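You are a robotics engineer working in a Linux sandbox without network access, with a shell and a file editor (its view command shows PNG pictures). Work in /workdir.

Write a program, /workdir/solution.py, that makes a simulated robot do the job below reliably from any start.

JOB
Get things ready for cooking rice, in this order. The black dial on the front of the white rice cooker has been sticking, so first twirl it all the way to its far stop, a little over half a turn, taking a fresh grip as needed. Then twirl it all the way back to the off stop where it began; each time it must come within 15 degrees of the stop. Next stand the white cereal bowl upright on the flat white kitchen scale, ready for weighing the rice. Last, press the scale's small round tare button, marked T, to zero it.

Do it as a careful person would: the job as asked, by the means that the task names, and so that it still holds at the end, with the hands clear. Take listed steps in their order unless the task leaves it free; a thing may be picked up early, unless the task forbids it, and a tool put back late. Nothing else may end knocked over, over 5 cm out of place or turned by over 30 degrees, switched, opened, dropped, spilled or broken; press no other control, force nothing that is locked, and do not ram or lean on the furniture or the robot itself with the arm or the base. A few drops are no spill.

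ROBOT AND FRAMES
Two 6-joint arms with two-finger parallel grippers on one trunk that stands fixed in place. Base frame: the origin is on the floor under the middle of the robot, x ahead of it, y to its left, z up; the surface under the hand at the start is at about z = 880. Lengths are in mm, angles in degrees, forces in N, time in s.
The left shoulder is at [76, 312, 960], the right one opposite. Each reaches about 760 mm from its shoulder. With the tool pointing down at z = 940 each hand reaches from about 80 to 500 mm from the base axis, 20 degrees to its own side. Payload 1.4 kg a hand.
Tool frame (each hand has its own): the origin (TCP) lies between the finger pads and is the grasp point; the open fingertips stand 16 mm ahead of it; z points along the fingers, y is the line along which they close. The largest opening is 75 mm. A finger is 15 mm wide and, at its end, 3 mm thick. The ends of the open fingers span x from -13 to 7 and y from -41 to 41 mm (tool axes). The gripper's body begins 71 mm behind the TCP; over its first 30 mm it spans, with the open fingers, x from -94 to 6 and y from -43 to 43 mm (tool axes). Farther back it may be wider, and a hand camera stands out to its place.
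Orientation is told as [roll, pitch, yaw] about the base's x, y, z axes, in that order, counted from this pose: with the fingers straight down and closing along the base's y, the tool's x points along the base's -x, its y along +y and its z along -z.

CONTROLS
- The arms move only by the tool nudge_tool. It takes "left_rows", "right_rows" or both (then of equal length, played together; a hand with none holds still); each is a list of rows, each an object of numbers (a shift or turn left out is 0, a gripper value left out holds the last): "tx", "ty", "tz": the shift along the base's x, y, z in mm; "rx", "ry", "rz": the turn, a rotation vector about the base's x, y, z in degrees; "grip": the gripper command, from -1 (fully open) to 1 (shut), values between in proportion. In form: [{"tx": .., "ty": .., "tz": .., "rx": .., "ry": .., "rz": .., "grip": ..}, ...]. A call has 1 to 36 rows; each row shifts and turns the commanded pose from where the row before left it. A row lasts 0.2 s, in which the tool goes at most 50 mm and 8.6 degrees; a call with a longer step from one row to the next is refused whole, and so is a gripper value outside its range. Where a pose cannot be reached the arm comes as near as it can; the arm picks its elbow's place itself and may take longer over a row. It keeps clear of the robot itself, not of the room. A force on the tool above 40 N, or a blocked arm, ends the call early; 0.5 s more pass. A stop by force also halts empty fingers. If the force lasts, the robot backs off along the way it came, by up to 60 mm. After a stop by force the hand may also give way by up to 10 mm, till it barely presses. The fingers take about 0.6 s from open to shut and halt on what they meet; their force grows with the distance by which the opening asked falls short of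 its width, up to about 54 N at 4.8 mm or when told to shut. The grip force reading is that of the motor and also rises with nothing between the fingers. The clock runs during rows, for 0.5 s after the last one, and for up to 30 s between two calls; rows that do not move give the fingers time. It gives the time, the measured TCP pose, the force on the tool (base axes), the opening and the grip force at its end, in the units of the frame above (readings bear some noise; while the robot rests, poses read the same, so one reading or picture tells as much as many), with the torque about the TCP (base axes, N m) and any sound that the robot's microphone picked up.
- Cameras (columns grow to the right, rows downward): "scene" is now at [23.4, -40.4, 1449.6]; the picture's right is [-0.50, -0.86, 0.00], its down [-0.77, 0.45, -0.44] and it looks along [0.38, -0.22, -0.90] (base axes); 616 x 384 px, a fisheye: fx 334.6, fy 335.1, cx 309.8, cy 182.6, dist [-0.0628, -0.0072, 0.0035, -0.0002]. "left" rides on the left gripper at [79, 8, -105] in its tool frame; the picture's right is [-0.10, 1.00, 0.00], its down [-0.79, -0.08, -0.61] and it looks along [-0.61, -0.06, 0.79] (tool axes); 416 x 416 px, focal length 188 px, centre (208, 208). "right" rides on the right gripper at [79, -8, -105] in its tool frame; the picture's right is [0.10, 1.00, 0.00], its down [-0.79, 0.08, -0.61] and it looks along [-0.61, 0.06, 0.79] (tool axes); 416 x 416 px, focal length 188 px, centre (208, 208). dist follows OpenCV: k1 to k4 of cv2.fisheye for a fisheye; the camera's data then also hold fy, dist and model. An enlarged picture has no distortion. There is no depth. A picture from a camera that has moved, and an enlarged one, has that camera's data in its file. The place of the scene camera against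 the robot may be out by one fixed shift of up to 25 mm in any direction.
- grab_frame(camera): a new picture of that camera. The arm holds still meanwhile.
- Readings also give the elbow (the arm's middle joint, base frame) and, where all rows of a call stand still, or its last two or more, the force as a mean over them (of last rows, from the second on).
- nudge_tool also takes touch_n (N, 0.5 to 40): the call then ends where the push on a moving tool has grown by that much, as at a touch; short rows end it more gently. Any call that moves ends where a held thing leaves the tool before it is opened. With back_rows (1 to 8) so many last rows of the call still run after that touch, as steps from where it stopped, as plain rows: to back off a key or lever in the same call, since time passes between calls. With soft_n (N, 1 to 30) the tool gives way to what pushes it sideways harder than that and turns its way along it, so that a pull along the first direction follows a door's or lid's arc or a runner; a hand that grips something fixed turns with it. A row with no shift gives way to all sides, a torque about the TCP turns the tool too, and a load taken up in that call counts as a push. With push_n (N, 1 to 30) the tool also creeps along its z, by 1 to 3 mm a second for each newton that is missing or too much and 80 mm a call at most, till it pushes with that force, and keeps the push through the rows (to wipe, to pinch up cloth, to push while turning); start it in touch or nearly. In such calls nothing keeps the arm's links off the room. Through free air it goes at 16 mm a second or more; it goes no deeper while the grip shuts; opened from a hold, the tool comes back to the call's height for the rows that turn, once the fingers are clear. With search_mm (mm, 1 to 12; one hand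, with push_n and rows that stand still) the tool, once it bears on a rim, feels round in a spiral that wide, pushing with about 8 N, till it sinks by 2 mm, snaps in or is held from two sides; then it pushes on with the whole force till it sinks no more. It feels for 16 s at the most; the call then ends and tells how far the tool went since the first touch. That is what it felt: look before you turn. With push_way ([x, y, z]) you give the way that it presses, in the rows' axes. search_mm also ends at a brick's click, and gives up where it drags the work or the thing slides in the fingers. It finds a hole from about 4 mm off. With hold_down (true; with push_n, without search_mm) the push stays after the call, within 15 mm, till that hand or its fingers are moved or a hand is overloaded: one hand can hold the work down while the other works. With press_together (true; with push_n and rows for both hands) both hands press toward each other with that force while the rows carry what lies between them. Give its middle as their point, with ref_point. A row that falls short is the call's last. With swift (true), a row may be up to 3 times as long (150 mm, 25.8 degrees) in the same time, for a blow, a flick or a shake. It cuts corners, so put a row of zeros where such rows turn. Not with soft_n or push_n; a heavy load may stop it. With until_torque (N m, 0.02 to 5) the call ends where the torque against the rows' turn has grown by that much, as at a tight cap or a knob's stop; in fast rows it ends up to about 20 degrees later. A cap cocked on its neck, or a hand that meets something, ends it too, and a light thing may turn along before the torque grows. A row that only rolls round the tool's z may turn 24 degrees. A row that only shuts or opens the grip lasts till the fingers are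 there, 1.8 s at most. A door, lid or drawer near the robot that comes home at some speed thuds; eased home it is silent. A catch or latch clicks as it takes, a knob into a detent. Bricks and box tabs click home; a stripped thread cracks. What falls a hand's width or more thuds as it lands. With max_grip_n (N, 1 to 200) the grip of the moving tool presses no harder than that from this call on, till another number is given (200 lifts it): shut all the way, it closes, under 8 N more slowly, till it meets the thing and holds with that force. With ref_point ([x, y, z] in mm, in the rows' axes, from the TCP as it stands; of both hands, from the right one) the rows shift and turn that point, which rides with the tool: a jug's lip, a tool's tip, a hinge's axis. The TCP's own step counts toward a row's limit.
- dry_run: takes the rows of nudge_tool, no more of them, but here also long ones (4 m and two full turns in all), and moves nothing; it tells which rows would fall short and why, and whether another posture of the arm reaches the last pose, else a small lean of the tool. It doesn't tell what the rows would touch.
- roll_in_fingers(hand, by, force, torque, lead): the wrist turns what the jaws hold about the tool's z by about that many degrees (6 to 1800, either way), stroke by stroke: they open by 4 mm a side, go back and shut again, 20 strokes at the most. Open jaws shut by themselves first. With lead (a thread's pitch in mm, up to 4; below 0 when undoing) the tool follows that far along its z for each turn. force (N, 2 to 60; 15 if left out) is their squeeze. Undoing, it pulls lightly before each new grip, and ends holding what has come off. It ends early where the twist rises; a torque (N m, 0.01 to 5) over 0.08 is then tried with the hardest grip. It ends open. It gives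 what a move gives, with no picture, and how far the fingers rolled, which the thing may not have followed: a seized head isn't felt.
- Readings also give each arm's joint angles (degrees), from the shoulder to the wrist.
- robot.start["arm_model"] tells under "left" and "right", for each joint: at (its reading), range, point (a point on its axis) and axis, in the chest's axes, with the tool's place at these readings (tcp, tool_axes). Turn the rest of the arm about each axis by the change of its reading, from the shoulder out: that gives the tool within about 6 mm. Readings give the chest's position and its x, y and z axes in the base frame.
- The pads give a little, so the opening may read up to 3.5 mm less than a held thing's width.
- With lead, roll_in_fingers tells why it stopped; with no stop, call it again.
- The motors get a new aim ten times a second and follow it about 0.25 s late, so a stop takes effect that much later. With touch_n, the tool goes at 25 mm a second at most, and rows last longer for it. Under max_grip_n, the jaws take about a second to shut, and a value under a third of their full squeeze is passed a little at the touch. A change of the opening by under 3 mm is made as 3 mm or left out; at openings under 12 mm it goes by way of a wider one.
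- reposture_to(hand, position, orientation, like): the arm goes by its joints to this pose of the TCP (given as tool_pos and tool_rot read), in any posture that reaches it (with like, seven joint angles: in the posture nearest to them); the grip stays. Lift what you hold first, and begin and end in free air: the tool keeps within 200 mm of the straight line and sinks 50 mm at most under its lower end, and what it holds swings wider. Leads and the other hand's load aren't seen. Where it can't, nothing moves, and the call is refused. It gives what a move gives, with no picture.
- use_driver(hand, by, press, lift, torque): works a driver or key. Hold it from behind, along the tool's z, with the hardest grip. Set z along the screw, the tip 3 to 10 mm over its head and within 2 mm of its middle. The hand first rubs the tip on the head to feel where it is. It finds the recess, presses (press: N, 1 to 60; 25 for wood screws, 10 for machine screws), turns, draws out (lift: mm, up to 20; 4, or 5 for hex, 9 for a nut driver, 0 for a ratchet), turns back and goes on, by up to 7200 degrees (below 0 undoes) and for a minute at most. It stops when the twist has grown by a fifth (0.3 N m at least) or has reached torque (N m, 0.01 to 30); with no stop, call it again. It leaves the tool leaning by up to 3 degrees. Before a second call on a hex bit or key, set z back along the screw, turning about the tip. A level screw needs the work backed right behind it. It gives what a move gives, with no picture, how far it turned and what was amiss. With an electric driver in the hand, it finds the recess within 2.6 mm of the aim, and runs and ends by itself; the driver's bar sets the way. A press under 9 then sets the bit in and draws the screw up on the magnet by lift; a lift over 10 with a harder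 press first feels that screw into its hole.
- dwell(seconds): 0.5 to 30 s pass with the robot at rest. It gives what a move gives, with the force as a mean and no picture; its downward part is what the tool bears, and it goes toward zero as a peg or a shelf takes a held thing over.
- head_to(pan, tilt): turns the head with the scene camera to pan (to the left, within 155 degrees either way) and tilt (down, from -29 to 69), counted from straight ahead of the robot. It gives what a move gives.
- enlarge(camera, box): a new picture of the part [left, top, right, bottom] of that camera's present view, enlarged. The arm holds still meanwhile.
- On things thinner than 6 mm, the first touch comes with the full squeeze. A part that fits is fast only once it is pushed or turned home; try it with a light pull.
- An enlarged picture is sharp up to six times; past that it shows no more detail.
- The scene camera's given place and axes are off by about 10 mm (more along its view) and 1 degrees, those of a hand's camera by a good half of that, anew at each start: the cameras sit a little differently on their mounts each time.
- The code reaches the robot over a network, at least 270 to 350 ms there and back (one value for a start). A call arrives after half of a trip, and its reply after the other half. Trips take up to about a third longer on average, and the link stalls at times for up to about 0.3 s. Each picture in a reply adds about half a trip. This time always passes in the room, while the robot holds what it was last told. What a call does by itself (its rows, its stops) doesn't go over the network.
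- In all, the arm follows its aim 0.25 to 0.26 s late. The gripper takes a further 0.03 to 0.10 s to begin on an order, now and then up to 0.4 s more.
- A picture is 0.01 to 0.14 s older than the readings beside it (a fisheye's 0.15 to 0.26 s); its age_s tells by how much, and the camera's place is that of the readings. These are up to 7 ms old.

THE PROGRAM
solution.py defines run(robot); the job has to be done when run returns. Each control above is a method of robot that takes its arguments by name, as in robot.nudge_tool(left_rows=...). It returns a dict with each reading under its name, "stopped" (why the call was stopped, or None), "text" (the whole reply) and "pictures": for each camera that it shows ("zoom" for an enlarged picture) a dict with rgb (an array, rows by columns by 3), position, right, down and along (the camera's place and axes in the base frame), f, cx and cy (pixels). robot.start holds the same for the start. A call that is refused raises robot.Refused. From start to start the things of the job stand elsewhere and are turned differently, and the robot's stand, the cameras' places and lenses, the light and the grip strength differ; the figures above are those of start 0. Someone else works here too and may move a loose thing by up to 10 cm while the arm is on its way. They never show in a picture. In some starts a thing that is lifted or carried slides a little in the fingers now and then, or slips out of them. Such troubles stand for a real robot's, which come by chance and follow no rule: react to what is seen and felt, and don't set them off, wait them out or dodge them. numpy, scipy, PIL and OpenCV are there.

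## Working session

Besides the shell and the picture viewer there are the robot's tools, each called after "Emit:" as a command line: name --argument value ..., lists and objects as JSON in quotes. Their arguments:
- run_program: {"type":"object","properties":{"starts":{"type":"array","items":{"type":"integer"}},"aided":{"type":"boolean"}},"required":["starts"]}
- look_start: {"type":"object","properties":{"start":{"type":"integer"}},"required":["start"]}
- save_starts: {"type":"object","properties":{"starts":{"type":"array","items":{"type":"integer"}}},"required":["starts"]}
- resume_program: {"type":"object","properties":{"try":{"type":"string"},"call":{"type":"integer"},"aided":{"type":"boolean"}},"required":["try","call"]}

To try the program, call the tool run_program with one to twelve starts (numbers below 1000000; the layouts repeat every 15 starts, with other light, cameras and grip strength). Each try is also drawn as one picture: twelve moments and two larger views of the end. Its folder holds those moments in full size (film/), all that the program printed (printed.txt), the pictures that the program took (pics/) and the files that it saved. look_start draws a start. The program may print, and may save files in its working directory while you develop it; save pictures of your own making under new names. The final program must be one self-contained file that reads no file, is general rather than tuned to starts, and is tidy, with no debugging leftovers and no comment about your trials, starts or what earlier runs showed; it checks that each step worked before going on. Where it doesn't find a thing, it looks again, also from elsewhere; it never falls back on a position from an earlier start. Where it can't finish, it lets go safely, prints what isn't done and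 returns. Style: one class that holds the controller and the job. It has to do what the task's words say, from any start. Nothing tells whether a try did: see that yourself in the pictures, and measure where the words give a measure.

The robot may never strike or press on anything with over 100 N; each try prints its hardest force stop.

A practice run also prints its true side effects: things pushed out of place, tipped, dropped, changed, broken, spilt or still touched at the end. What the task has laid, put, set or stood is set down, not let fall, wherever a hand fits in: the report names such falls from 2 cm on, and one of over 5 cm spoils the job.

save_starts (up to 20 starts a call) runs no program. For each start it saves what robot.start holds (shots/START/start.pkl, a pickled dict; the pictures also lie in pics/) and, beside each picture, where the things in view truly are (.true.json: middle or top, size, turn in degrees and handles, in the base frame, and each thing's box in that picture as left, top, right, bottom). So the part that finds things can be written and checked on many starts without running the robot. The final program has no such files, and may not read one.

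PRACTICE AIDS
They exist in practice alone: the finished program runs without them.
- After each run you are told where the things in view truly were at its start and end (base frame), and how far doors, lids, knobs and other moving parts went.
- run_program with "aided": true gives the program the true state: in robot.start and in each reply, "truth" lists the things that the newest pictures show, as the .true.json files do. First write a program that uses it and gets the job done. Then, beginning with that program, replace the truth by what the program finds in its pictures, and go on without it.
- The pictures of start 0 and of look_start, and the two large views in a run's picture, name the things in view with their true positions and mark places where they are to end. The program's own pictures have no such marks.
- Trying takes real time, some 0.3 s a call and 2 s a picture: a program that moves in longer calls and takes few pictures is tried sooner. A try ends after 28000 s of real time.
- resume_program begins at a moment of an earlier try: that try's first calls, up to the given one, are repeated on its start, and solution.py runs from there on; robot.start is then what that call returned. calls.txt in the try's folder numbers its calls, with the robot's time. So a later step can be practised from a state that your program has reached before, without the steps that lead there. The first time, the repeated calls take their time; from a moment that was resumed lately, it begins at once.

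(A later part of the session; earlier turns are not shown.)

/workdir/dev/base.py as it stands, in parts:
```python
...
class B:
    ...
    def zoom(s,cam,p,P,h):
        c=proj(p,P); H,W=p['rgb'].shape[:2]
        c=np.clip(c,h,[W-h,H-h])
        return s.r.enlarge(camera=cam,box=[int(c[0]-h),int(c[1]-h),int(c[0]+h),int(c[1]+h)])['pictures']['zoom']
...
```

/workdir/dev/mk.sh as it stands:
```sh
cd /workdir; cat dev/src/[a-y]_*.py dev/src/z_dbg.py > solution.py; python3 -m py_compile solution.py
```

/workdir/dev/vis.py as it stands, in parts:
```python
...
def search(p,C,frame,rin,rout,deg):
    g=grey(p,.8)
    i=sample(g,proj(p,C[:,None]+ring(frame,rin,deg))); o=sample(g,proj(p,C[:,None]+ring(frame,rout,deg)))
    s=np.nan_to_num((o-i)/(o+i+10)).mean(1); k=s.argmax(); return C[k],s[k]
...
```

View /workdir/dev/t.png

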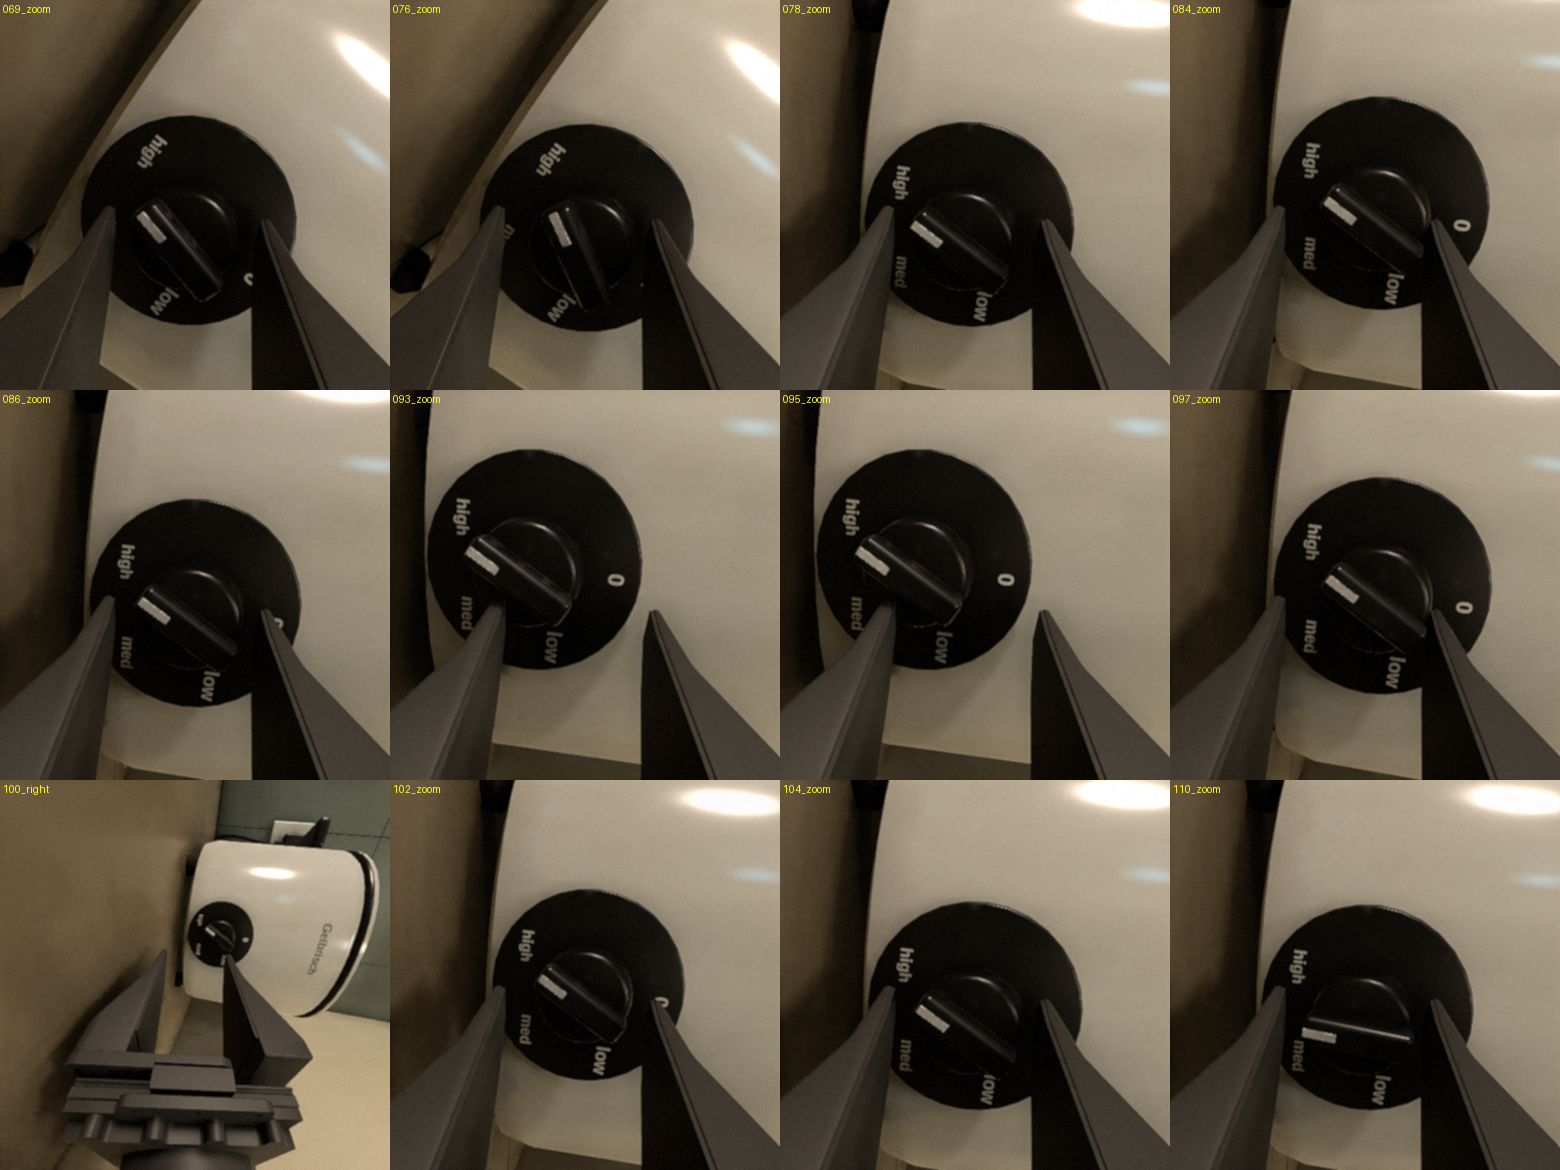

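```bash
cd /workdir && sh dev/mk.sh
```

```text
(no output)
```

Emit:
run_program --starts '[105]' --aided true

```text
start 105: the program ran to its end; ended at 265 s after 147 calls; force stops 0; side effects: none; picture: runs/018_start105/film.png
truly, at the start (base frame, mm): rice cooker heat dial middle [743.0, -250.0, 932.0], turned to 210.0 degrees (shut 210.0, open 0.0); cereal bowl middle [394.0, -143.0, 914.0], turned 67.0 degrees; kitchen scale pan top [548.0, 90.0, 898.0], turned -90.0 degrees; kitchen scale tare button middle [444.0, 35.0, 899.0], slid to -0.0 (shut 0.0, open 2.0); potato middle [430.0, 530.0, 906.0], turned -90.0 degrees; peeled garlic clove middle [430.0, 649.0, 885.0], turned -90.0 degrees; tomato middle [429.0, 749.0, 906.0]; rice cooker lid middle [873.0, -250.0, 1095.0], turned -90.0 degrees; rice cooker middle [873.0, -250.0, 975.0], turned -90.0 degrees; kitchen scale middle [530.0, 90.0, 889.0], turned -90.0 degrees
truly, at the end (base frame, mm): rice cooker heat dial middle [743.0, -250.0, 932.0], turned to 210.0 degrees (shut 210.0, open 0.0); cereal bowl middle [547.0, 83.0, 932.0], turned 82.0 degrees; kitchen scale pan top [548.0, 90.0, 898.0], turned -90.0 degrees; kitchen scale tare button middle [444.0, 35.0, 899.0], slid to -0.0 (shut 0.0, open 2.0); potato middle [430.0, 530.0, 906.0], turned -90.0 degrees; peeled garlic clove middle [430.0, 649.0, 885.0], turned -90.0 degrees; tomato middle [429.0, 749.0, 906.0]
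truly, parts that move: rice cooker heat dial turns from 210 (shut) to 0 (open) degrees: 210 at the start, -0 to 210 on the way, 210 at the end; kitchen scale tare button slides from 0 (shut) to 2 (open) mm: -0 at the start, -0 to 2 on the way, -0 at the end; dial turns from 0 (shut) to 355 (open) degrees: 0 at the start, 0 to 0 on the way, 0 at the end
The job is done.
```

```bash
cd /workdir && md5sum solution.py dev/final_a.py && grep -E ' dial |miss|turned|gap' runs/018_start105/log.txt | sed 's/  */ /g' | sed -n '45,95p' | cut -c1-190; sed -n '55,80p' runs/017_start105/calls.txt | tr '\n' ';'
```

```text
abcc1a7ad4076f2cf4c48e5a334a08fa  solution.py
68f38356485e33e22d1adcf478e82533  dev/final_a.py
 .38 t67 p [739.8, -246.7, 915.2] lag [ 0.2 -0.73 -0.59 0.05 0.33 -0.35] F [0.3, -0.5, -2.3] M [0.04, -0.07, 0.03] gap 43.50 0.10
#39 dial [ 761.96 -246.69 914.1 ] 0.75 0.71 [57.26 0.98 -1.89] pointer 120.00 0.68 true 123.60
#39 miss [1.55 0.25 0.67]
 .40 t70 p [739.6, -246.5, 915.8] lag [ 0.03 0.06 -0.14 0.22 0.17 -0.11] F [2.4, -0.3, 0.0] M [0.09, -0.16, 0.14] gap 35.00 22.10
 .41 t72 p [741.2, -249.6, 915.9] lag [-0.27 0.75 0.43 0.48 -1.33 2.53] F [2.5, 0.2, 1.0] M [-0.22, -0.31, 0.16] gap 33.70 20.60
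#41 turned 30.00
 .42 t74 p [740.9, -248.2, 914.8] lag [-0.14 -0.01 -0.09 -0.1 -0.13 -0.16] F [-1.1, -0.4, 0.1] M [-0.03, -0.03, 0.03] gap 43.50 0.00
 .43 t76 p [740.6, -247.2, 917.3] lag [ 0.21 -0.69 -0.49 0.29 0.21 -0.21] F [-2.8, -0.4, -1.6] M [0.04, -0.05, 0.06] gap 43.50 0.00
#44 dial [ 762.02 -246.65 914.09] 0.76 0.74 [57.25 1.28 -2.02] pointer 136.00 0.66 true 140.60
#44 miss [-0.69 -0.28 -0.02]
 .45 t79 p [740.4, -248.0, 916.5] lag [ 0.05 -0.01 -0.02 -0.1 -0.03 0.25] F [-1.2, -0.5, -0.6] M [0.04, -0.27, 0.08] gap 34.70 27.20
 .46 t82 p [742.3, -249.9, 915.4] lag [-0.38 0.5 0.56 0.54 -1.39 2.04] F [1.7, 1.5, 0.2] M [-0.15, -0.43, -0.06] gap 34.30 24.50
#46 turned 30.00
 .47 t83 p [742.3, -249.6, 914.8] lag [-0.04 -0.05 -0.03 0.08 -0.08 0.19] F [0.6, 0.7, 0.0] M [-0.05, -0.06, -0.03] gap 44.50 0.00
 .48 t86 p [740.5, -246.3, 914.4] lag [ 0.14 -0.98 -0.26 -0.12 0.23 -0.51] F [0.0, -0.7, -2.7] M [0.05, -0.05, 0.01] gap 44.50 0.10
#49 dial [ 761.82 -246.67 914.19] 0.75 0.67 [57.25 1.23 -1.94] pointer 163.50 0.68 true 167.40
#49 miss [ 2.41 0.7 -0.21]
 .50 t88 p [740.5, -246.9, 915.8] lag [ 0.11 0.1 -0.18 0.41 0.24 -0.05] F [2.5, 0.6, 0.6] M [0.09, -0.11, 0.15] gap 35.40 22.90
 .51 t91 p [742.4, -248.0, 915.6] lag [-0.6 0.86 0.22 0.44 -2.11 2.06] F [8.0, 2.2, -0.5] M [-0.12, -0.19, 0.16] gap 35.00 21.50
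#51 turned 30.00
 .52 t92 p [742.3, -247.4, 914.6] lag [-0.04 -0.06 0.07 -0.23 0.03 0.07] F [4.6, 0.3, -2.0] M [0.0, -0.03, -0.02] gap 44.20 0.10
 .53 t95 p [741.4, -247.3, 917.4] lag [ 0.24 -0.93 -0.14 0.32 0.35 -0.2 ] F [0.6, -0.6, -2.4] M [0.07, -0.03, 0.01] gap 44.20 0.00
#54 dial [ 762.09 -246.85 913.9 ] 0.78 0.73 [57.26 0.98 -2.03] pointer 189.50 0.67 true 194.10
#54 miss [-1.02 -0.17 -0.73]
 .55 t97 p [741.3, -247.8, 917.3] lag [ 0.07 0. -0.02 -0. 0.09 -0.07] F [-0.7, 0.6, 0.2] M [-0.02, -0.14, 0.0] gap 33.00 21.20
 .56 t100 p [742.5, -252.1, 916.6] lag [-0.18 0.91 0.37 -0.05 -1.39 2.99] F [2.4, 0.2, 1.0] M [-0.36, -0.09, 0.15] gap 32.30 25.10
#56 turned 27.50
 .57 t101 p [742.8, -251.0, 917.0] lag [-0.17 0.07 -0.04 -0.01 -0.36 -0.08] F [3.7, -0.6, -0.7] M [0.03, -0.06, 0.02] gap 44.50 0.10
 .58 t103 p [741.6, -246.7, 918.3] lag [ 0.14 -0.77 -0.18 0.17 0.11 -0.44] F [-0.5, -0.7, -1.9] M [0.05, -0.02, -0.02] gap 44.50 0.00
#59 dial [ 762.06 -246.99 914.04] 0.78 0.73 [57.24 0.98 -2.33] pointer 206.00 0.70 true 210.00
#59 miss [-1.71 0.48 -0.94]
 .60 t106 p [739.8, -248.8, 914.3] lag [-0.12 0.72 0.37 -0.54 -0.14 0.42] F [0.5, 1.2, 1.3] M [-0.05, 0.03, -0.02] gap 44.50 0.10
#61 dial [ 764.3 -248.52 913.4 ] 0.78 0.84 [57.26 0.44 -2.03] pointer 206.50 0.70 true 210.00
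#61 miss [1.71 0.8 3.01]
 .62 t108 p [743.6, -248.3, 919.8] lag [ 0.04 0.96 -0.35 -0.42 0.19 0.16] F [-5.3, 0.4, 1.0] M [-0.04, 0.03, 0.03] gap 44.50 0.00
#63 dial [ 764.64 -246.89 913.46] 0.76 0.75 [57.25 0.25 -2.41] pointer 206.50 0.71 true 210.00
#63 miss [-3.97 -0.5 -0.26]
 .64 t110 p [743.0, -248.1, 916.4] lag [ 0.05 0.88 -0.25 0.52 -0.09 0.15] F [-3.6, -0.4, 1.5] M [-0.03, -0.09, -0.02] gap 44.50 0.00
#65 dial [ 764.34 -246.51 913.36] 0.76 0.75 [57.26 0.1 -2.24] pointer 206.50 0.70 true 210.00
#65 miss [-0.53 -0.69 -0.08]
 .66 t112 p [742.8, -248.2, 916.3] lag [ 0.01 0.04 -0.09 0.05 -0.01 0.1 ] F [0.9, -0.2, 0.1] M [0.07, -0.21, -0.03] gap 34.70 21.10
 .67 t115 p [740.9, -248.6, 918.6] lag [ 0.8 -0.53 -0.41 -0.2 2.3 -0.46] F [-6.0, -2.5, -0.5] M [0.18, -0.37, 0.13] gap 32.60 24.60
#67 turned -30.00
 .68 t117 p [739.9, -248.9, 917.6] lag [ 0.11 0.05 0.01 -0.48 0.34 -0.04] F [-7.1, -0.1, -0.1] M [-0.04, -0.14, -0.01] gap 44.50 0.00
 .69 t119 p [743.1, -247.7, 916.4] lag [-0.15 0.69 0.62 -0.23 -0.15 0.32] F [-0.8, 0.2, 1.8] M [-0.03, 0.06, -0.05] gap 44.50 0.10
#70 dial [ 764.5 -248.81 913.53] 0.74 0.78 [57.26 -0.17 -2.13] pointer 186.00 0.70 true 189.50
#70 miss [-0.46 1.88 -0.04]
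 .71 t122 p [743.0, -246.9, 915.8] lag [-0.07 0.01 0.07 -0.28 -0.01 0.17] F [1.7, -0.7, 0.5] M [0.04, -0.11, 0.01] gap 35.40 21.20
 .72 t124 p [740.8, -245.9, 915.7] lag [ 0.68 -0.73 -0.57 0.22 2.46 0.5 ] F [-5.0, -2.1, -1.7] M [0.13, -0.64, 0.28] gap 35.00 25.30
#72 turned -30.00
 .73 t126 p [740.3, -246.4, 914.9] lag [ 0.02 0.07 -0.16 -0.07 -0.1 0.04] F [-1.2, -0.7, -0.7] M [-0.01, -0.06, 0.02] gap 43.90 0.10
55 98.0 s nudge_tool;56 100.6 s nudge_tool;57 102.0 s nudge_tool;58 104.2 s nudge_tool;59 104.5 s enlarge;60 107.0 s nudge_tool;61 107.3 s enlarge;62 109.5 s nudge_tool;63 112.3 s nudge_tool;64 113.7 s nudge_tool;65 116.1 s nudge_tool;66 116.3 s enlarge;67 117.9 s nudge_tool;68 118.2 s enlarge;69 120.4 s nudge_tool;70 123.2 s nudge_tool;71 124.6 s nudge_tool;72 127.0 s nudge_tool;73 127.2 s enlarge;74 129.4 s nudge_tool;75 129.7 s enlarge;76 131.9 s nudge_tool;77 132.2 s enlarge;78 134.8 s nudge_tool;79 135.1 s grab_frame;80 137.5 s nudge_tool;
```

```bash
cd /workdir && cat > solution.py <<'EOF'
def run(robot):
    s = robot.start
    print({k: s[k] for k in ('time_s','right_tool_pos','right_tool_rot','right_ft_force','right_moment','right_finger_gap','right_grasp_force','stopped')})
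    r = robot.enlarge(camera='right', box=[128, 90, 298, 260])
    print([(t['name'], t.get('middle'), t.get('now')) for t in r.get('truth') or [] if 'dial' in t['name']])
EOF
```

```text
(no output)
```

Emit:
resume_program --try "017_start105" --call 62 --aided true

```text
start 105: the program ran to its end; ended at 110 s after 1 calls; force stops 0; side effects: cooker dial is still touched; picture: runs/019_start105/film.png
truly, at the start (base frame, mm): rice cooker heat dial middle [743.0, -250.0, 932.0], turned to 210.0 degrees (shut 210.0, open 0.0); cereal bowl middle [394.0, -143.0, 914.0], turned 67.0 degrees; kitchen scale pan top [548.0, 90.0, 898.0], turned -90.0 degrees; kitchen scale tare button middle [444.0, 35.0, 899.0], slid to -0.0 (shut 0.0, open 2.0); potato middle [430.0, 530.0, 906.0], turned -90.0 degrees; peeled garlic clove middle [430.0, 649.0, 885.0], turned -90.0 degrees; tomato middle [429.0, 749.0, 906.0]; rice cooker lid middle [873.0, -250.0, 1095.0], turned -90.0 degrees; rice cooker middle [873.0, -250.0, 975.0], turned -90.0 degrees; kitchen scale middle [530.0, 90.0, 889.0], turned -90.0 degrees
truly, at the end (base frame, mm): rice cooker heat dial middle [743.0, -250.0, 932.0], turned to -0.0 degrees (shut 210.0, open 0.0); cereal bowl middle [394.0, -143.0, 914.0], turned 67.0 degrees; kitchen scale pan top [548.0, 90.0, 898.0], turned -90.0 degrees; kitchen scale tare button middle [444.0, 35.0, 899.0], slid to -0.0 (shut 0.0, open 2.0); rice cooker middle [873.0, -250.0, 975.0], turned -90.0 degrees; rice cooker lid middle [873.0, -250.0, 1095.0], turned -90.0 degrees; potato middle [430.0, 530.0, 906.0], turned -90.0 degrees; rice cooker cord middle [1006.0, -148.0, 909.0]; peeled garlic clove middle [430.0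, 649.0, 885.0], turned -90.0 degrees; wooden pestle middle [881.0, 44.0, 898.0], turned -82.0 degrees; rice cooker plug middle [1038.0, -80.0, 1040.0], turned -90.0 degrees; tomato middle [429.0, 749.0, 906.0]; kitchen scale middle [530.0, 90.0, 889.0], turned -90.0 degrees
truly, parts that move: rice cooker heat dial turns from 210 (shut) to 0 (open) degrees: 210 at the start, -0 to 210 on the way, -0 at the end; kitchen scale tare button slides from 0 (shut) to 2 (open) mm: -0 at the start, -0 to -0 on the way, -0 at the end
{'time_s': 109.5, 'right_tool_pos': [739.4, -246.9, 916.4], 'right_tool_rot': [78.5, -2.7, -73.3], 'right_ft_force': [2.2, -0.9, -0.6], 'right_moment': [0.03, -0.1, -0.04], 'right_finger_gap': 33.7, 'right_grasp_force': 20.4, 'stopped': None}
[('rice cooker heat dial', None, -0.0)]
```

Emit:
resume_program --try "017_start105" --call 63 --aided true

```text
start 105: the program ran to its end; ended at 113 s after 1 calls; force stops 0; side effects: cooker dial is still touched; picture: runs/020_start105/film.png
truly, at the start (base frame, mm): rice cooker heat dial middle [743.0, -250.0, 932.0], turned to 210.0 degrees (shut 210.0, open 0.0); cereal bowl middle [394.0, -143.0, 914.0], turned 67.0 degrees; kitchen scale pan top [548.0, 90.0, 898.0], turned -90.0 degrees; kitchen scale tare button middle [444.0, 35.0, 899.0], slid to -0.0 (shut 0.0, open 2.0); potato middle [430.0, 530.0, 906.0], turned -90.0 degrees; peeled garlic clove middle [430.0, 649.0, 885.0], turned -90.0 degrees; tomato middle [429.0, 749.0, 906.0]; rice cooker lid middle [873.0, -250.0, 1095.0], turned -90.0 degrees; rice cooker middle [873.0, -250.0, 975.0], turned -90.0 degrees; kitchen scale middle [530.0, 90.0, 889.0], turned -90.0 degrees
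truly, at the end (base frame, mm): rice cooker heat dial middle [743.0, -250.0, 932.0], turned to -0.0 degrees (shut 210.0, open 0.0); cereal bowl middle [394.0, -143.0, 914.0], turned 67.0 degrees; kitchen scale pan top [548.0, 90.0, 898.0], turned -90.0 degrees; kitchen scale tare button middle [444.0, 35.0, 899.0], slid to -0.0 (shut 0.0, open 2.0); rice cooker middle [873.0, -250.0, 975.0], turned -90.0 degrees; rice cooker lid middle [873.0, -250.0, 1095.0], turned -90.0 degrees; potato middle [430.0, 530.0, 906.0], turned -90.0 degrees; rice cooker cord middle [1006.0, -148.0, 909.0]; peeled garlic clove middle [430.0, 649.0, 885.0], turned -90.0 degrees; wooden pestle middle [881.0, 44.0, 898.0], turned -82.0 degrees; rice cooker plug middle [1038.0, -80.0, 1040.0], turned -90.0 degrees; tomato middle [429.0, 749.0, 906.0]; kitchen scale middle [530.0, 90.0, 889.0], turned -90.0 degrees
truly, parts that move: rice cooker heat dial turns from 210 (shut) to 0 (open) degrees: 210 at the start, -0 to 210 on the way, -0 at the end; kitchen scale tare button slides from 0 (shut) to 2 (open) mm: -0 at the start, -0 to -0 on the way, -0 at the end
{'time_s': 112.3, 'right_tool_pos': [735.0, -248.6, 922.5], 'right_tool_rot': [68.8, -30.4, -67.6], 'right_ft_force': [-11.8, -2.7, 0.3], 'right_moment': [0.02, -0.26, -0.08], 'right_finger_gap': 23.8, 'right_grasp_force': 21.3, 'stopped': None}
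[('rice cooker heat dial', None, -0.0)]
```

Emit:
resume_program --try "017_start105" --call 69 --aided true

```text
start 105: the program ran to its end; ended at 121 s after 1 calls; force stops 0; side effects: cooker dial is still touched; picture: runs/021_start105/film.png
truly, at the start (base frame, mm): rice cooker heat dial middle [743.0, -250.0, 932.0], turned to 210.0 degrees (shut 210.0, open 0.0); cereal bowl middle [394.0, -143.0, 914.0], turned 67.0 degrees; kitchen scale pan top [548.0, 90.0, 898.0], turned -90.0 degrees; kitchen scale tare button middle [444.0, 35.0, 899.0], slid to -0.0 (shut 0.0, open 2.0); potato middle [430.0, 530.0, 906.0], turned -90.0 degrees; peeled garlic clove middle [430.0, 649.0, 885.0], turned -90.0 degrees; tomato middle [429.0, 749.0, 906.0]; rice cooker lid middle [873.0, -250.0, 1095.0], turned -90.0 degrees; rice cooker middle [873.0, -250.0, 975.0], turned -90.0 degrees; kitchen scale middle [530.0, 90.0, 889.0], turned -90.0 degrees
truly, at the end (base frame, mm): rice cooker heat dial middle [743.0, -250.0, 932.0], turned to 0.0 degrees (shut 210.0, open 0.0); cereal bowl middle [394.0, -143.0, 914.0], turned 67.0 degrees; kitchen scale pan top [548.0, 90.0, 898.0], turned -90.0 degrees; kitchen scale tare button middle [444.0, 35.0, 899.0], slid to -0.0 (shut 0.0, open 2.0); rice cooker middle [873.0, -250.0, 975.0], turned -90.0 degrees; rice cooker lid middle [873.0, -250.0, 1095.0], turned -90.0 degrees; potato middle [430.0, 530.0, 906.0], turned -90.0 degrees; rice cooker cord middle [1006.0, -148.0, 909.0]; peeled garlic clove middle [430.0, 649.0, 885.0], turned -90.0 degrees; wooden pestle middle [881.0, 44.0, 898.0], turned -82.0 degrees; rice cooker plug middle [1038.0, -80.0, 1040.0], turned -90.0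 degrees; tomato middle [429.0, 749.0, 906.0]; kitchen scale middle [530.0, 90.0, 889.0], turned -90.0 degrees
truly, parts that move: rice cooker heat dial turns from 210 (shut) to 0 (open) degrees: 210 at the start, -0 to 210 on the way, 0 at the end; kitchen scale tare button slides from 0 (shut) to 2 (open) mm: -0 at the start, -0 to -0 on the way, -0 at the end
{'time_s': 120.4, 'right_tool_pos': [739.4, -249.1, 916.1], 'right_tool_rot': [79.5, -1.9, -72.7], 'right_ft_force': [-5.4, -0.9, -0.6], 'right_moment': [0.09, -0.3, -0.14], 'right_finger_gap': 33.3, 'right_grasp_force': 32.1, 'stopped': None}
[('rice cooker heat dial', None, 0.0)]
```

Emit:
resume_program --try "017_start105" --call 70 --aided true

```text
start 105: the program ran to its end; ended at 124 s after 1 calls; force stops 0; side effects: cooker dial is still touched; picture: runs/022_start105/film.png
truly, at the start (base frame, mm): rice cooker heat dial middle [743.0, -250.0, 932.0], turned to 210.0 degrees (shut 210.0, open 0.0); cereal bowl middle [394.0, -143.0, 914.0], turned 67.0 degrees; kitchen scale pan top [548.0, 90.0, 898.0], turned -90.0 degrees; kitchen scale tare button middle [444.0, 35.0, 899.0], slid to -0.0 (shut 0.0, open 2.0); potato middle [430.0, 530.0, 906.0], turned -90.0 degrees; peeled garlic clove middle [430.0, 649.0, 885.0], turned -90.0 degrees; tomato middle [429.0, 749.0, 906.0]; rice cooker lid middle [873.0, -250.0, 1095.0], turned -90.0 degrees; rice cooker middle [873.0, -250.0, 975.0], turned -90.0 degrees; kitchen scale middle [530.0, 90.0, 889.0], turned -90.0 degrees
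truly, at the end (base frame, mm): rice cooker heat dial middle [743.0, -249.0, 932.0], turned to -0.0 degrees (shut 210.0, open 0.0); cereal bowl middle [394.0, -143.0, 914.0], turned 67.0 degrees; kitchen scale pan top [548.0, 90.0, 898.0], turned -90.0 degrees; kitchen scale tare button middle [444.0, 35.0, 899.0], slid to -0.0 (shut 0.0, open 2.0); rice cooker middle [873.0, -250.0, 975.0], turned -90.0 degrees; rice cooker lid middle [873.0, -250.0, 1095.0], turned -90.0 degrees; potato middle [430.0, 530.0, 906.0], turned -90.0 degrees; rice cooker cord middle [1006.0, -148.0, 909.0]; peeled garlic clove middle [430.0, 649.0, 885.0], turned -90.0 degrees; wooden pestle middle [881.0, 44.0, 898.0], turned -82.0 degrees; rice cooker plug middle [1038.0, -80.0, 1040.0], turned -90.0 degrees; tomato middle [429.0, 749.0, 906.0]; kitchen scale middle [530.0, 90.0, 889.0], turned -90.0 degrees
truly, parts that move: rice cooker heat dial turns from 210 (shut) to 0 (open) degrees: 210 at the start, 0 to 210 on the way, -0 at the end; kitchen scale tare button slides from 0 (shut) to 2 (open) mm: -0 at the start, -0 to -0 on the way, -0 at the end
{'time_s': 123.2, 'right_tool_pos': [735.4, -255.3, 926.8], 'right_tool_rot': [70.0, -30.0, -66.8], 'right_ft_force': [-20.9, -4.1, 1.7], 'right_moment': [-0.11, -0.37, -0.13], 'right_finger_gap': 15.0, 'right_grasp_force': 31.9, 'stopped': None}
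[('rice cooker heat dial', None, -0.0)]
```

Emit:
resume_program --try "017_start105" --call 71 --aided true

```text
start 105: the program ran to its end; ended at 125 s after 1 calls; force stops 0; side effects: none; picture: runs/023_start105/film.png
truly, at the start (base frame, mm): rice cooker heat dial middle [743.0, -250.0, 932.0], turned to 210.0 degrees (shut 210.0, open 0.0); cereal bowl middle [394.0, -143.0, 914.0], turned 67.0 degrees; kitchen scale pan top [548.0, 90.0, 898.0], turned -90.0 degrees; kitchen scale tare button middle [444.0, 35.0, 899.0], slid to -0.0 (shut 0.0, open 2.0); potato middle [430.0, 530.0, 906.0], turned -90.0 degrees; peeled garlic clove middle [430.0, 649.0, 885.0], turned -90.0 degrees; tomato middle [429.0, 749.0, 906.0]; rice cooker lid middle [873.0, -250.0, 1095.0], turned -90.0 degrees; rice cooker middle [873.0, -250.0, 975.0], turned -90.0 degrees; kitchen scale middle [530.0, 90.0, 889.0], turned -90.0 degrees
truly, at the end (base frame, mm): rice cooker heat dial middle [743.0, -249.0, 932.0], turned to 0.0 degrees (shut 210.0, open 0.0); cereal bowl middle [394.0, -143.0, 914.0], turned 67.0 degrees; kitchen scale pan top [548.0, 90.0, 898.0], turned -90.0 degrees; kitchen scale tare button middle [444.0, 35.0, 899.0], slid to -0.0 (shut 0.0, open 2.0); rice cooker middle [873.0, -250.0, 975.0], turned -90.0 degrees; rice cooker lid middle [873.0, -250.0, 1095.0], turned -90.0 degrees; potato middle [430.0, 530.0, 906.0], turned -90.0 degrees; rice cooker cord middle [1006.0, -148.0, 909.0]; peeled garlic clove middle [430.0, 649.0, 885.0], turned -90.0 degrees; wooden pestle middle [881.0, 44.0, 898.0], turned -82.0 degrees; rice cooker plug middle [1038.0, -80.0, 1040.0], turned -90.0 degrees; tomato middle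 [429.0, 749.0, 906.0]; kitchen scale middle [530.0, 90.0, 889.0], turned -90.0 degrees
truly, parts that move: rice cooker heat dial turns from 210 (shut) to 0 (open) degrees: 210 at the start, 0 to 210 on the way, 0 at the end; kitchen scale tare button slides from 0 (shut) to 2 (open) mm: -0 at the start, -0 to -0 on the way, -0 at the end
{'time_s': 124.6, 'right_tool_pos': [736.0, -253.1, 932.4], 'right_tool_rot': [70.8, -30.2, -66.6], 'right_ft_force': [-2.6, -0.7, -0.2], 'right_moment': [0.01, 0.03, 0.04], 'right_finger_gap': 43.9, 'right_grasp_force': 0.1, 'stopped': None}
[('rice cooker heat dial', None, 0.0)]
```

```bash
cd /workdir && cat > dev/st.py <<'EOF'
import re,glob,sys,numpy as np
rows=[]
for f in sorted(sum((glob.glob(f'/workdir/runs/{p}_*/log.txt') for p in sys.argv[1:]),[])):
    L=open(f).read().splitlines(); miss=None; pt=None; g=[]; pend=None; P=[]
    for l in L:
        if ' miss [' in l: miss=[float(x) for x in re.search(r'\[(.*)\]',l).group(1).split()]; g=[]; P=[]
        m=re.search(r'pointer (\S+)',l)
        if m:
            p=float(m.group(1))
            if pend: rows.append(pend+[np.sign(pend[1])*(p-pt)]); pend=None
            pt=p
        m=re.search(r' p \[(.*?)\].*gap (\S+) (\S+)$',l)
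        if m: g.append(float(m.group(2))); P.append([float(x) for x in m.group(1).split(',')])
        m=re.search(r'turned (\S+)',l)
        if m and len(g)>=2: pend=[f.split('/')[-2],float(m.group(1)),pt,*miss,g[-2],g[-1],*(np.array(P[-1])-P[-2])]
A=np.array([r[1:] for r in rows])
if __name__=='__main__':
    print(len(A)); np.set_printoptions(precision=1,suppress=True,linewidth=200)
    print('angle ptr missUp missSide missIn gap0 gap1 dx dy dz gained')
    for w in (1,-1):
        B=A[np.sign(A[:,0])==w]; print(w,np.percentile(B,[0,5,50,95,100],axis=0))
    for i in np.argsort(A[:,6])[:22]: print(rows[i][0],A[i])
    full=A[(np.abs(A[:,0])==30)]
    for w in (1,-1):
      for lo,hi in ((-5,-2),(-2,-1),(-1,0),(0,1),(1,2),(2,5)):
        for c,n in ((4,'in'),(3,'side')):
            B=full[(np.sign(full[:,0])==w)&(full[:,c]>=lo)&(full[:,c]<hi)]
            if len(B): print(w,n,lo,hi,len(B),'gap0 %.1f gap1 %.1f gained %.1f'%tuple(B[:,[5,6,10]].mean(0)),end=' | ')
        print()
EOF
python3 dev/st.py 013 014 015 016 018
```

```text
296
angle ptr missUp missSide missIn gap0 gap1 dx dy dz gained
1 [[ 12.   -5.   -3.6  -2.5  -2.6  32.3  32.1  -3.2  -5.1  -1.7  -0.5]
 [ 23.6  -0.4  -2.2  -1.2  -1.9  32.5  32.3  -1.9  -4.2  -1.1  13.3]
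 [ 30.   94.    0.4   0.1  -0.4  33.3  33.   -0.5  -2.3   0.   28. ]
 [ 30.  197.7   2.6   1.3   0.8  35.5  35.    2.1  -0.6   1.3  31. ]
 [ 30.  206.5   3.3   2.    1.7  36.   35.5   2.5   0.9   2.2  35. ]]
-1 [[-30.   -4.5  -2.8  -2.7  -2.7  32.4  31.9  -2.6  -1.5  -1.3   0. ]
 [-30.   14.1  -2.2  -1.   -1.3  32.7  32.4  -2.4   0.1  -0.8  12.3]
 [-30.  110.8  -0.2   0.1  -0.2  33.8  33.1  -0.1   2.8   0.1  29. ]
 [-22.8 210.8   2.5   1.7   1.   35.9  35.4   1.7   4.3   1.7  31.5]
 [-12.  214.5   3.3   2.7   3.1  36.1  35.9   2.8   4.7   3.4  42. ]]
016_start21 [-30.  214.5   0.   -2.7   3.1  33.1  31.9  -1.9   3.9   1.1  24.5]
013_start6 [30.  91.5  0.7 -0.9 -0.4 32.4 32.1  1.9 -3.4  0.9 27.5]
015_start14 [-30.   68.5  -1.3   0.    1.2  32.5  32.2   1.1   2.4   1.2  24. ]
014_start7 [ 12.  206.5  -1.1   0.6  -1.1  32.5  32.2  -1.1  -3.2  -0.3  -0.5]
016_start21 [30.  88.   1.1  0.7  0.  32.5 32.3  2.1 -3.6  1.5 30. ]
015_start13 [30.  27.5 -0.4 -1.2  0.2 32.6 32.3 -0.4 -2.  -0.5 28. ]
016_start23 [30.  62.5 -2.   0.7  0.2 32.3 32.3 -0.9 -4.1 -0.4 32.5]
016_start23 [30.  95.  -0.1 -0.   0.2 32.7 32.3 -1.1 -3.1 -0.3 30. ]
016_start21 [30.  60.   2.5  0.7 -0.2 32.5 32.3  2.  -2.9  2.2 28. ]
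015_start13 [-30.   69.   -0.2  -0.    0.8  32.8  32.3  -0.2   1.9   1.2  24. ]
015_start23 [-22.5  14.   -1.1  -1.5  -0.4  35.3  32.3   0.7   0.9   3.4  12. ]
015_start23 [-30.   71.5  -2.   -1.4   0.6  32.7  32.3   0.6   4.7  -0.1  27. ]
015_start23 [-30.   95.   -1.   -0.1   0.1  32.7  32.3   0.6   3.7   0.1  23. ]
018_start105 [30.  50.  -1.7 -0.7 -1.  33.  32.3  1.5 -2.5 -1.1 15. ]
018_start105 [ 27.5 189.5  -1.   -0.2  -0.7  33.   32.3   1.2  -4.3  -0.7  16.5]
016_start23 [30.   1.5 -0.7 -1.4  0.3 32.7 32.3 -1.2 -3.3 -0.7 33. ]
014_start10 [30.  60.   1.6  0.5  0.4 32.7 32.3 -0.4 -2.3  0.9 28.5]
013_start6 [ 22.  202.   -0.5   0.5  -0.3  32.4  32.4   0.5  -3.8   0.9  11.5]
013_start6 [30.  62.5  3.3  0.3  0.3 32.7 32.4  1.8 -3.2  1.5 29. ]
013_start6 [-30.  213.5   1.2  -0.9   2.   33.2  32.4  -1.7   2.9   0.6  25. ]
013_start6 [30.  34.   2.2 -0.4  0.1 32.7 32.4  2.1 -2.5  2.1 29. ]
014_start8 [30.  33.   0.5 -0.6 -0.6 32.8 32.4 -1.  -2.3  0.2 27. ]
1 in -5 -2 4 gap0 32.9 gap1 32.8 gained 30.2 | 1 side -5 -2 1 gap0 33.8 gap1 33.1 gained 31.0 | 
1 in -2 -1 27 gap0 33.9 gap1 33.6 gained 27.4 | 1 side -2 -1 11 gap0 33.6 gap1 33.3 gained 29.4 | 
1 in -1 0 66 gap0 34.1 gap1 33.8 gained 27.6 | 1 side -1 0 46 gap0 33.8 gap1 33.4 gained 28.0 | 
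1 in 0 1 33 gap0 33.8 gap1 33.4 gained 28.1 | 1 side 0 1 64 gap0 34.1 gap1 33.8 gained 27.4 | 
1 in 1 2 4 gap0 33.9 gap1 33.3 gained 29.8 | 1 side 1 2 11 gap0 34.1 gap1 33.8 gained 28.2 | 
1 side 2 5 1 gap0 33.0 gap1 32.9 gained 26.0 | 
-1 in -5 -2 1 gap0 35.2 gap1 33.5 gained 23.0 | -1 side -5 -2 1 gap0 33.1 gap1 31.9 gained 24.5 | 
-1 in -2 -1 14 gap0 34.3 gap1 34.1 gained 29.1 | -1 side -2 -1 4 gap0 32.7 gap1 32.5 gained 29.1 | 
-1 in -1 0 66 gap0 33.9 gap1 33.5 gained 27.7 | -1 side -1 0 49 gap0 34.0 gap1 33.6 gained 27.0 | 
-1 in 0 1 40 gap0 33.9 gap1 33.4 gained 27.5 | -1 side 0 1 61 gap0 33.9 gap1 33.5 gained 28.5 | 
-1 in 1 2 6 gap0 34.0 gap1 33.7 gained 28.2 | -1 side 1 2 11 gap0 34.2 gap1 33.8 gained 27.6 | 
-1 in 2 5 2 gap0 34.2 gap1 33.5 gained 27.5 | -1 side 2 5 3 gap0 35.3 gap1 34.6 gained 24.8 | 
```

```bash
cd /workdir && ls runs/022_start105/pics runs/020_start105/pics | tail -20; python3 - <<'EOF'
from PIL import Image
import glob
fs=[sorted(glob.glob(f'/workdir/runs/{r}_start105/pics/*zoom.png'))[-1] for r in ('019','020','021','022')]
W=Image.new('RGB',(1400,1400))
for i,f in enumerate(fs):
    im=Image.open(f).convert('RGB'); w=im.size[0]
    im=im.crop((w*.2,w*.25,w*.8,w*.85)).resize((700,700),Image.BICUBIC).point(lambda v:int(255*(v/255)**.5)); W.paste(im,(i%2*700,i//2*700))
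W.resize((1100,1100)).save('/workdir/dev/t.png')
EOF
```

```text
runs/020_start105/pics:
083_zoom.json
083_zoom.png

runs/022_start105/pics:
093_zoom.json
093_zoom.png
```

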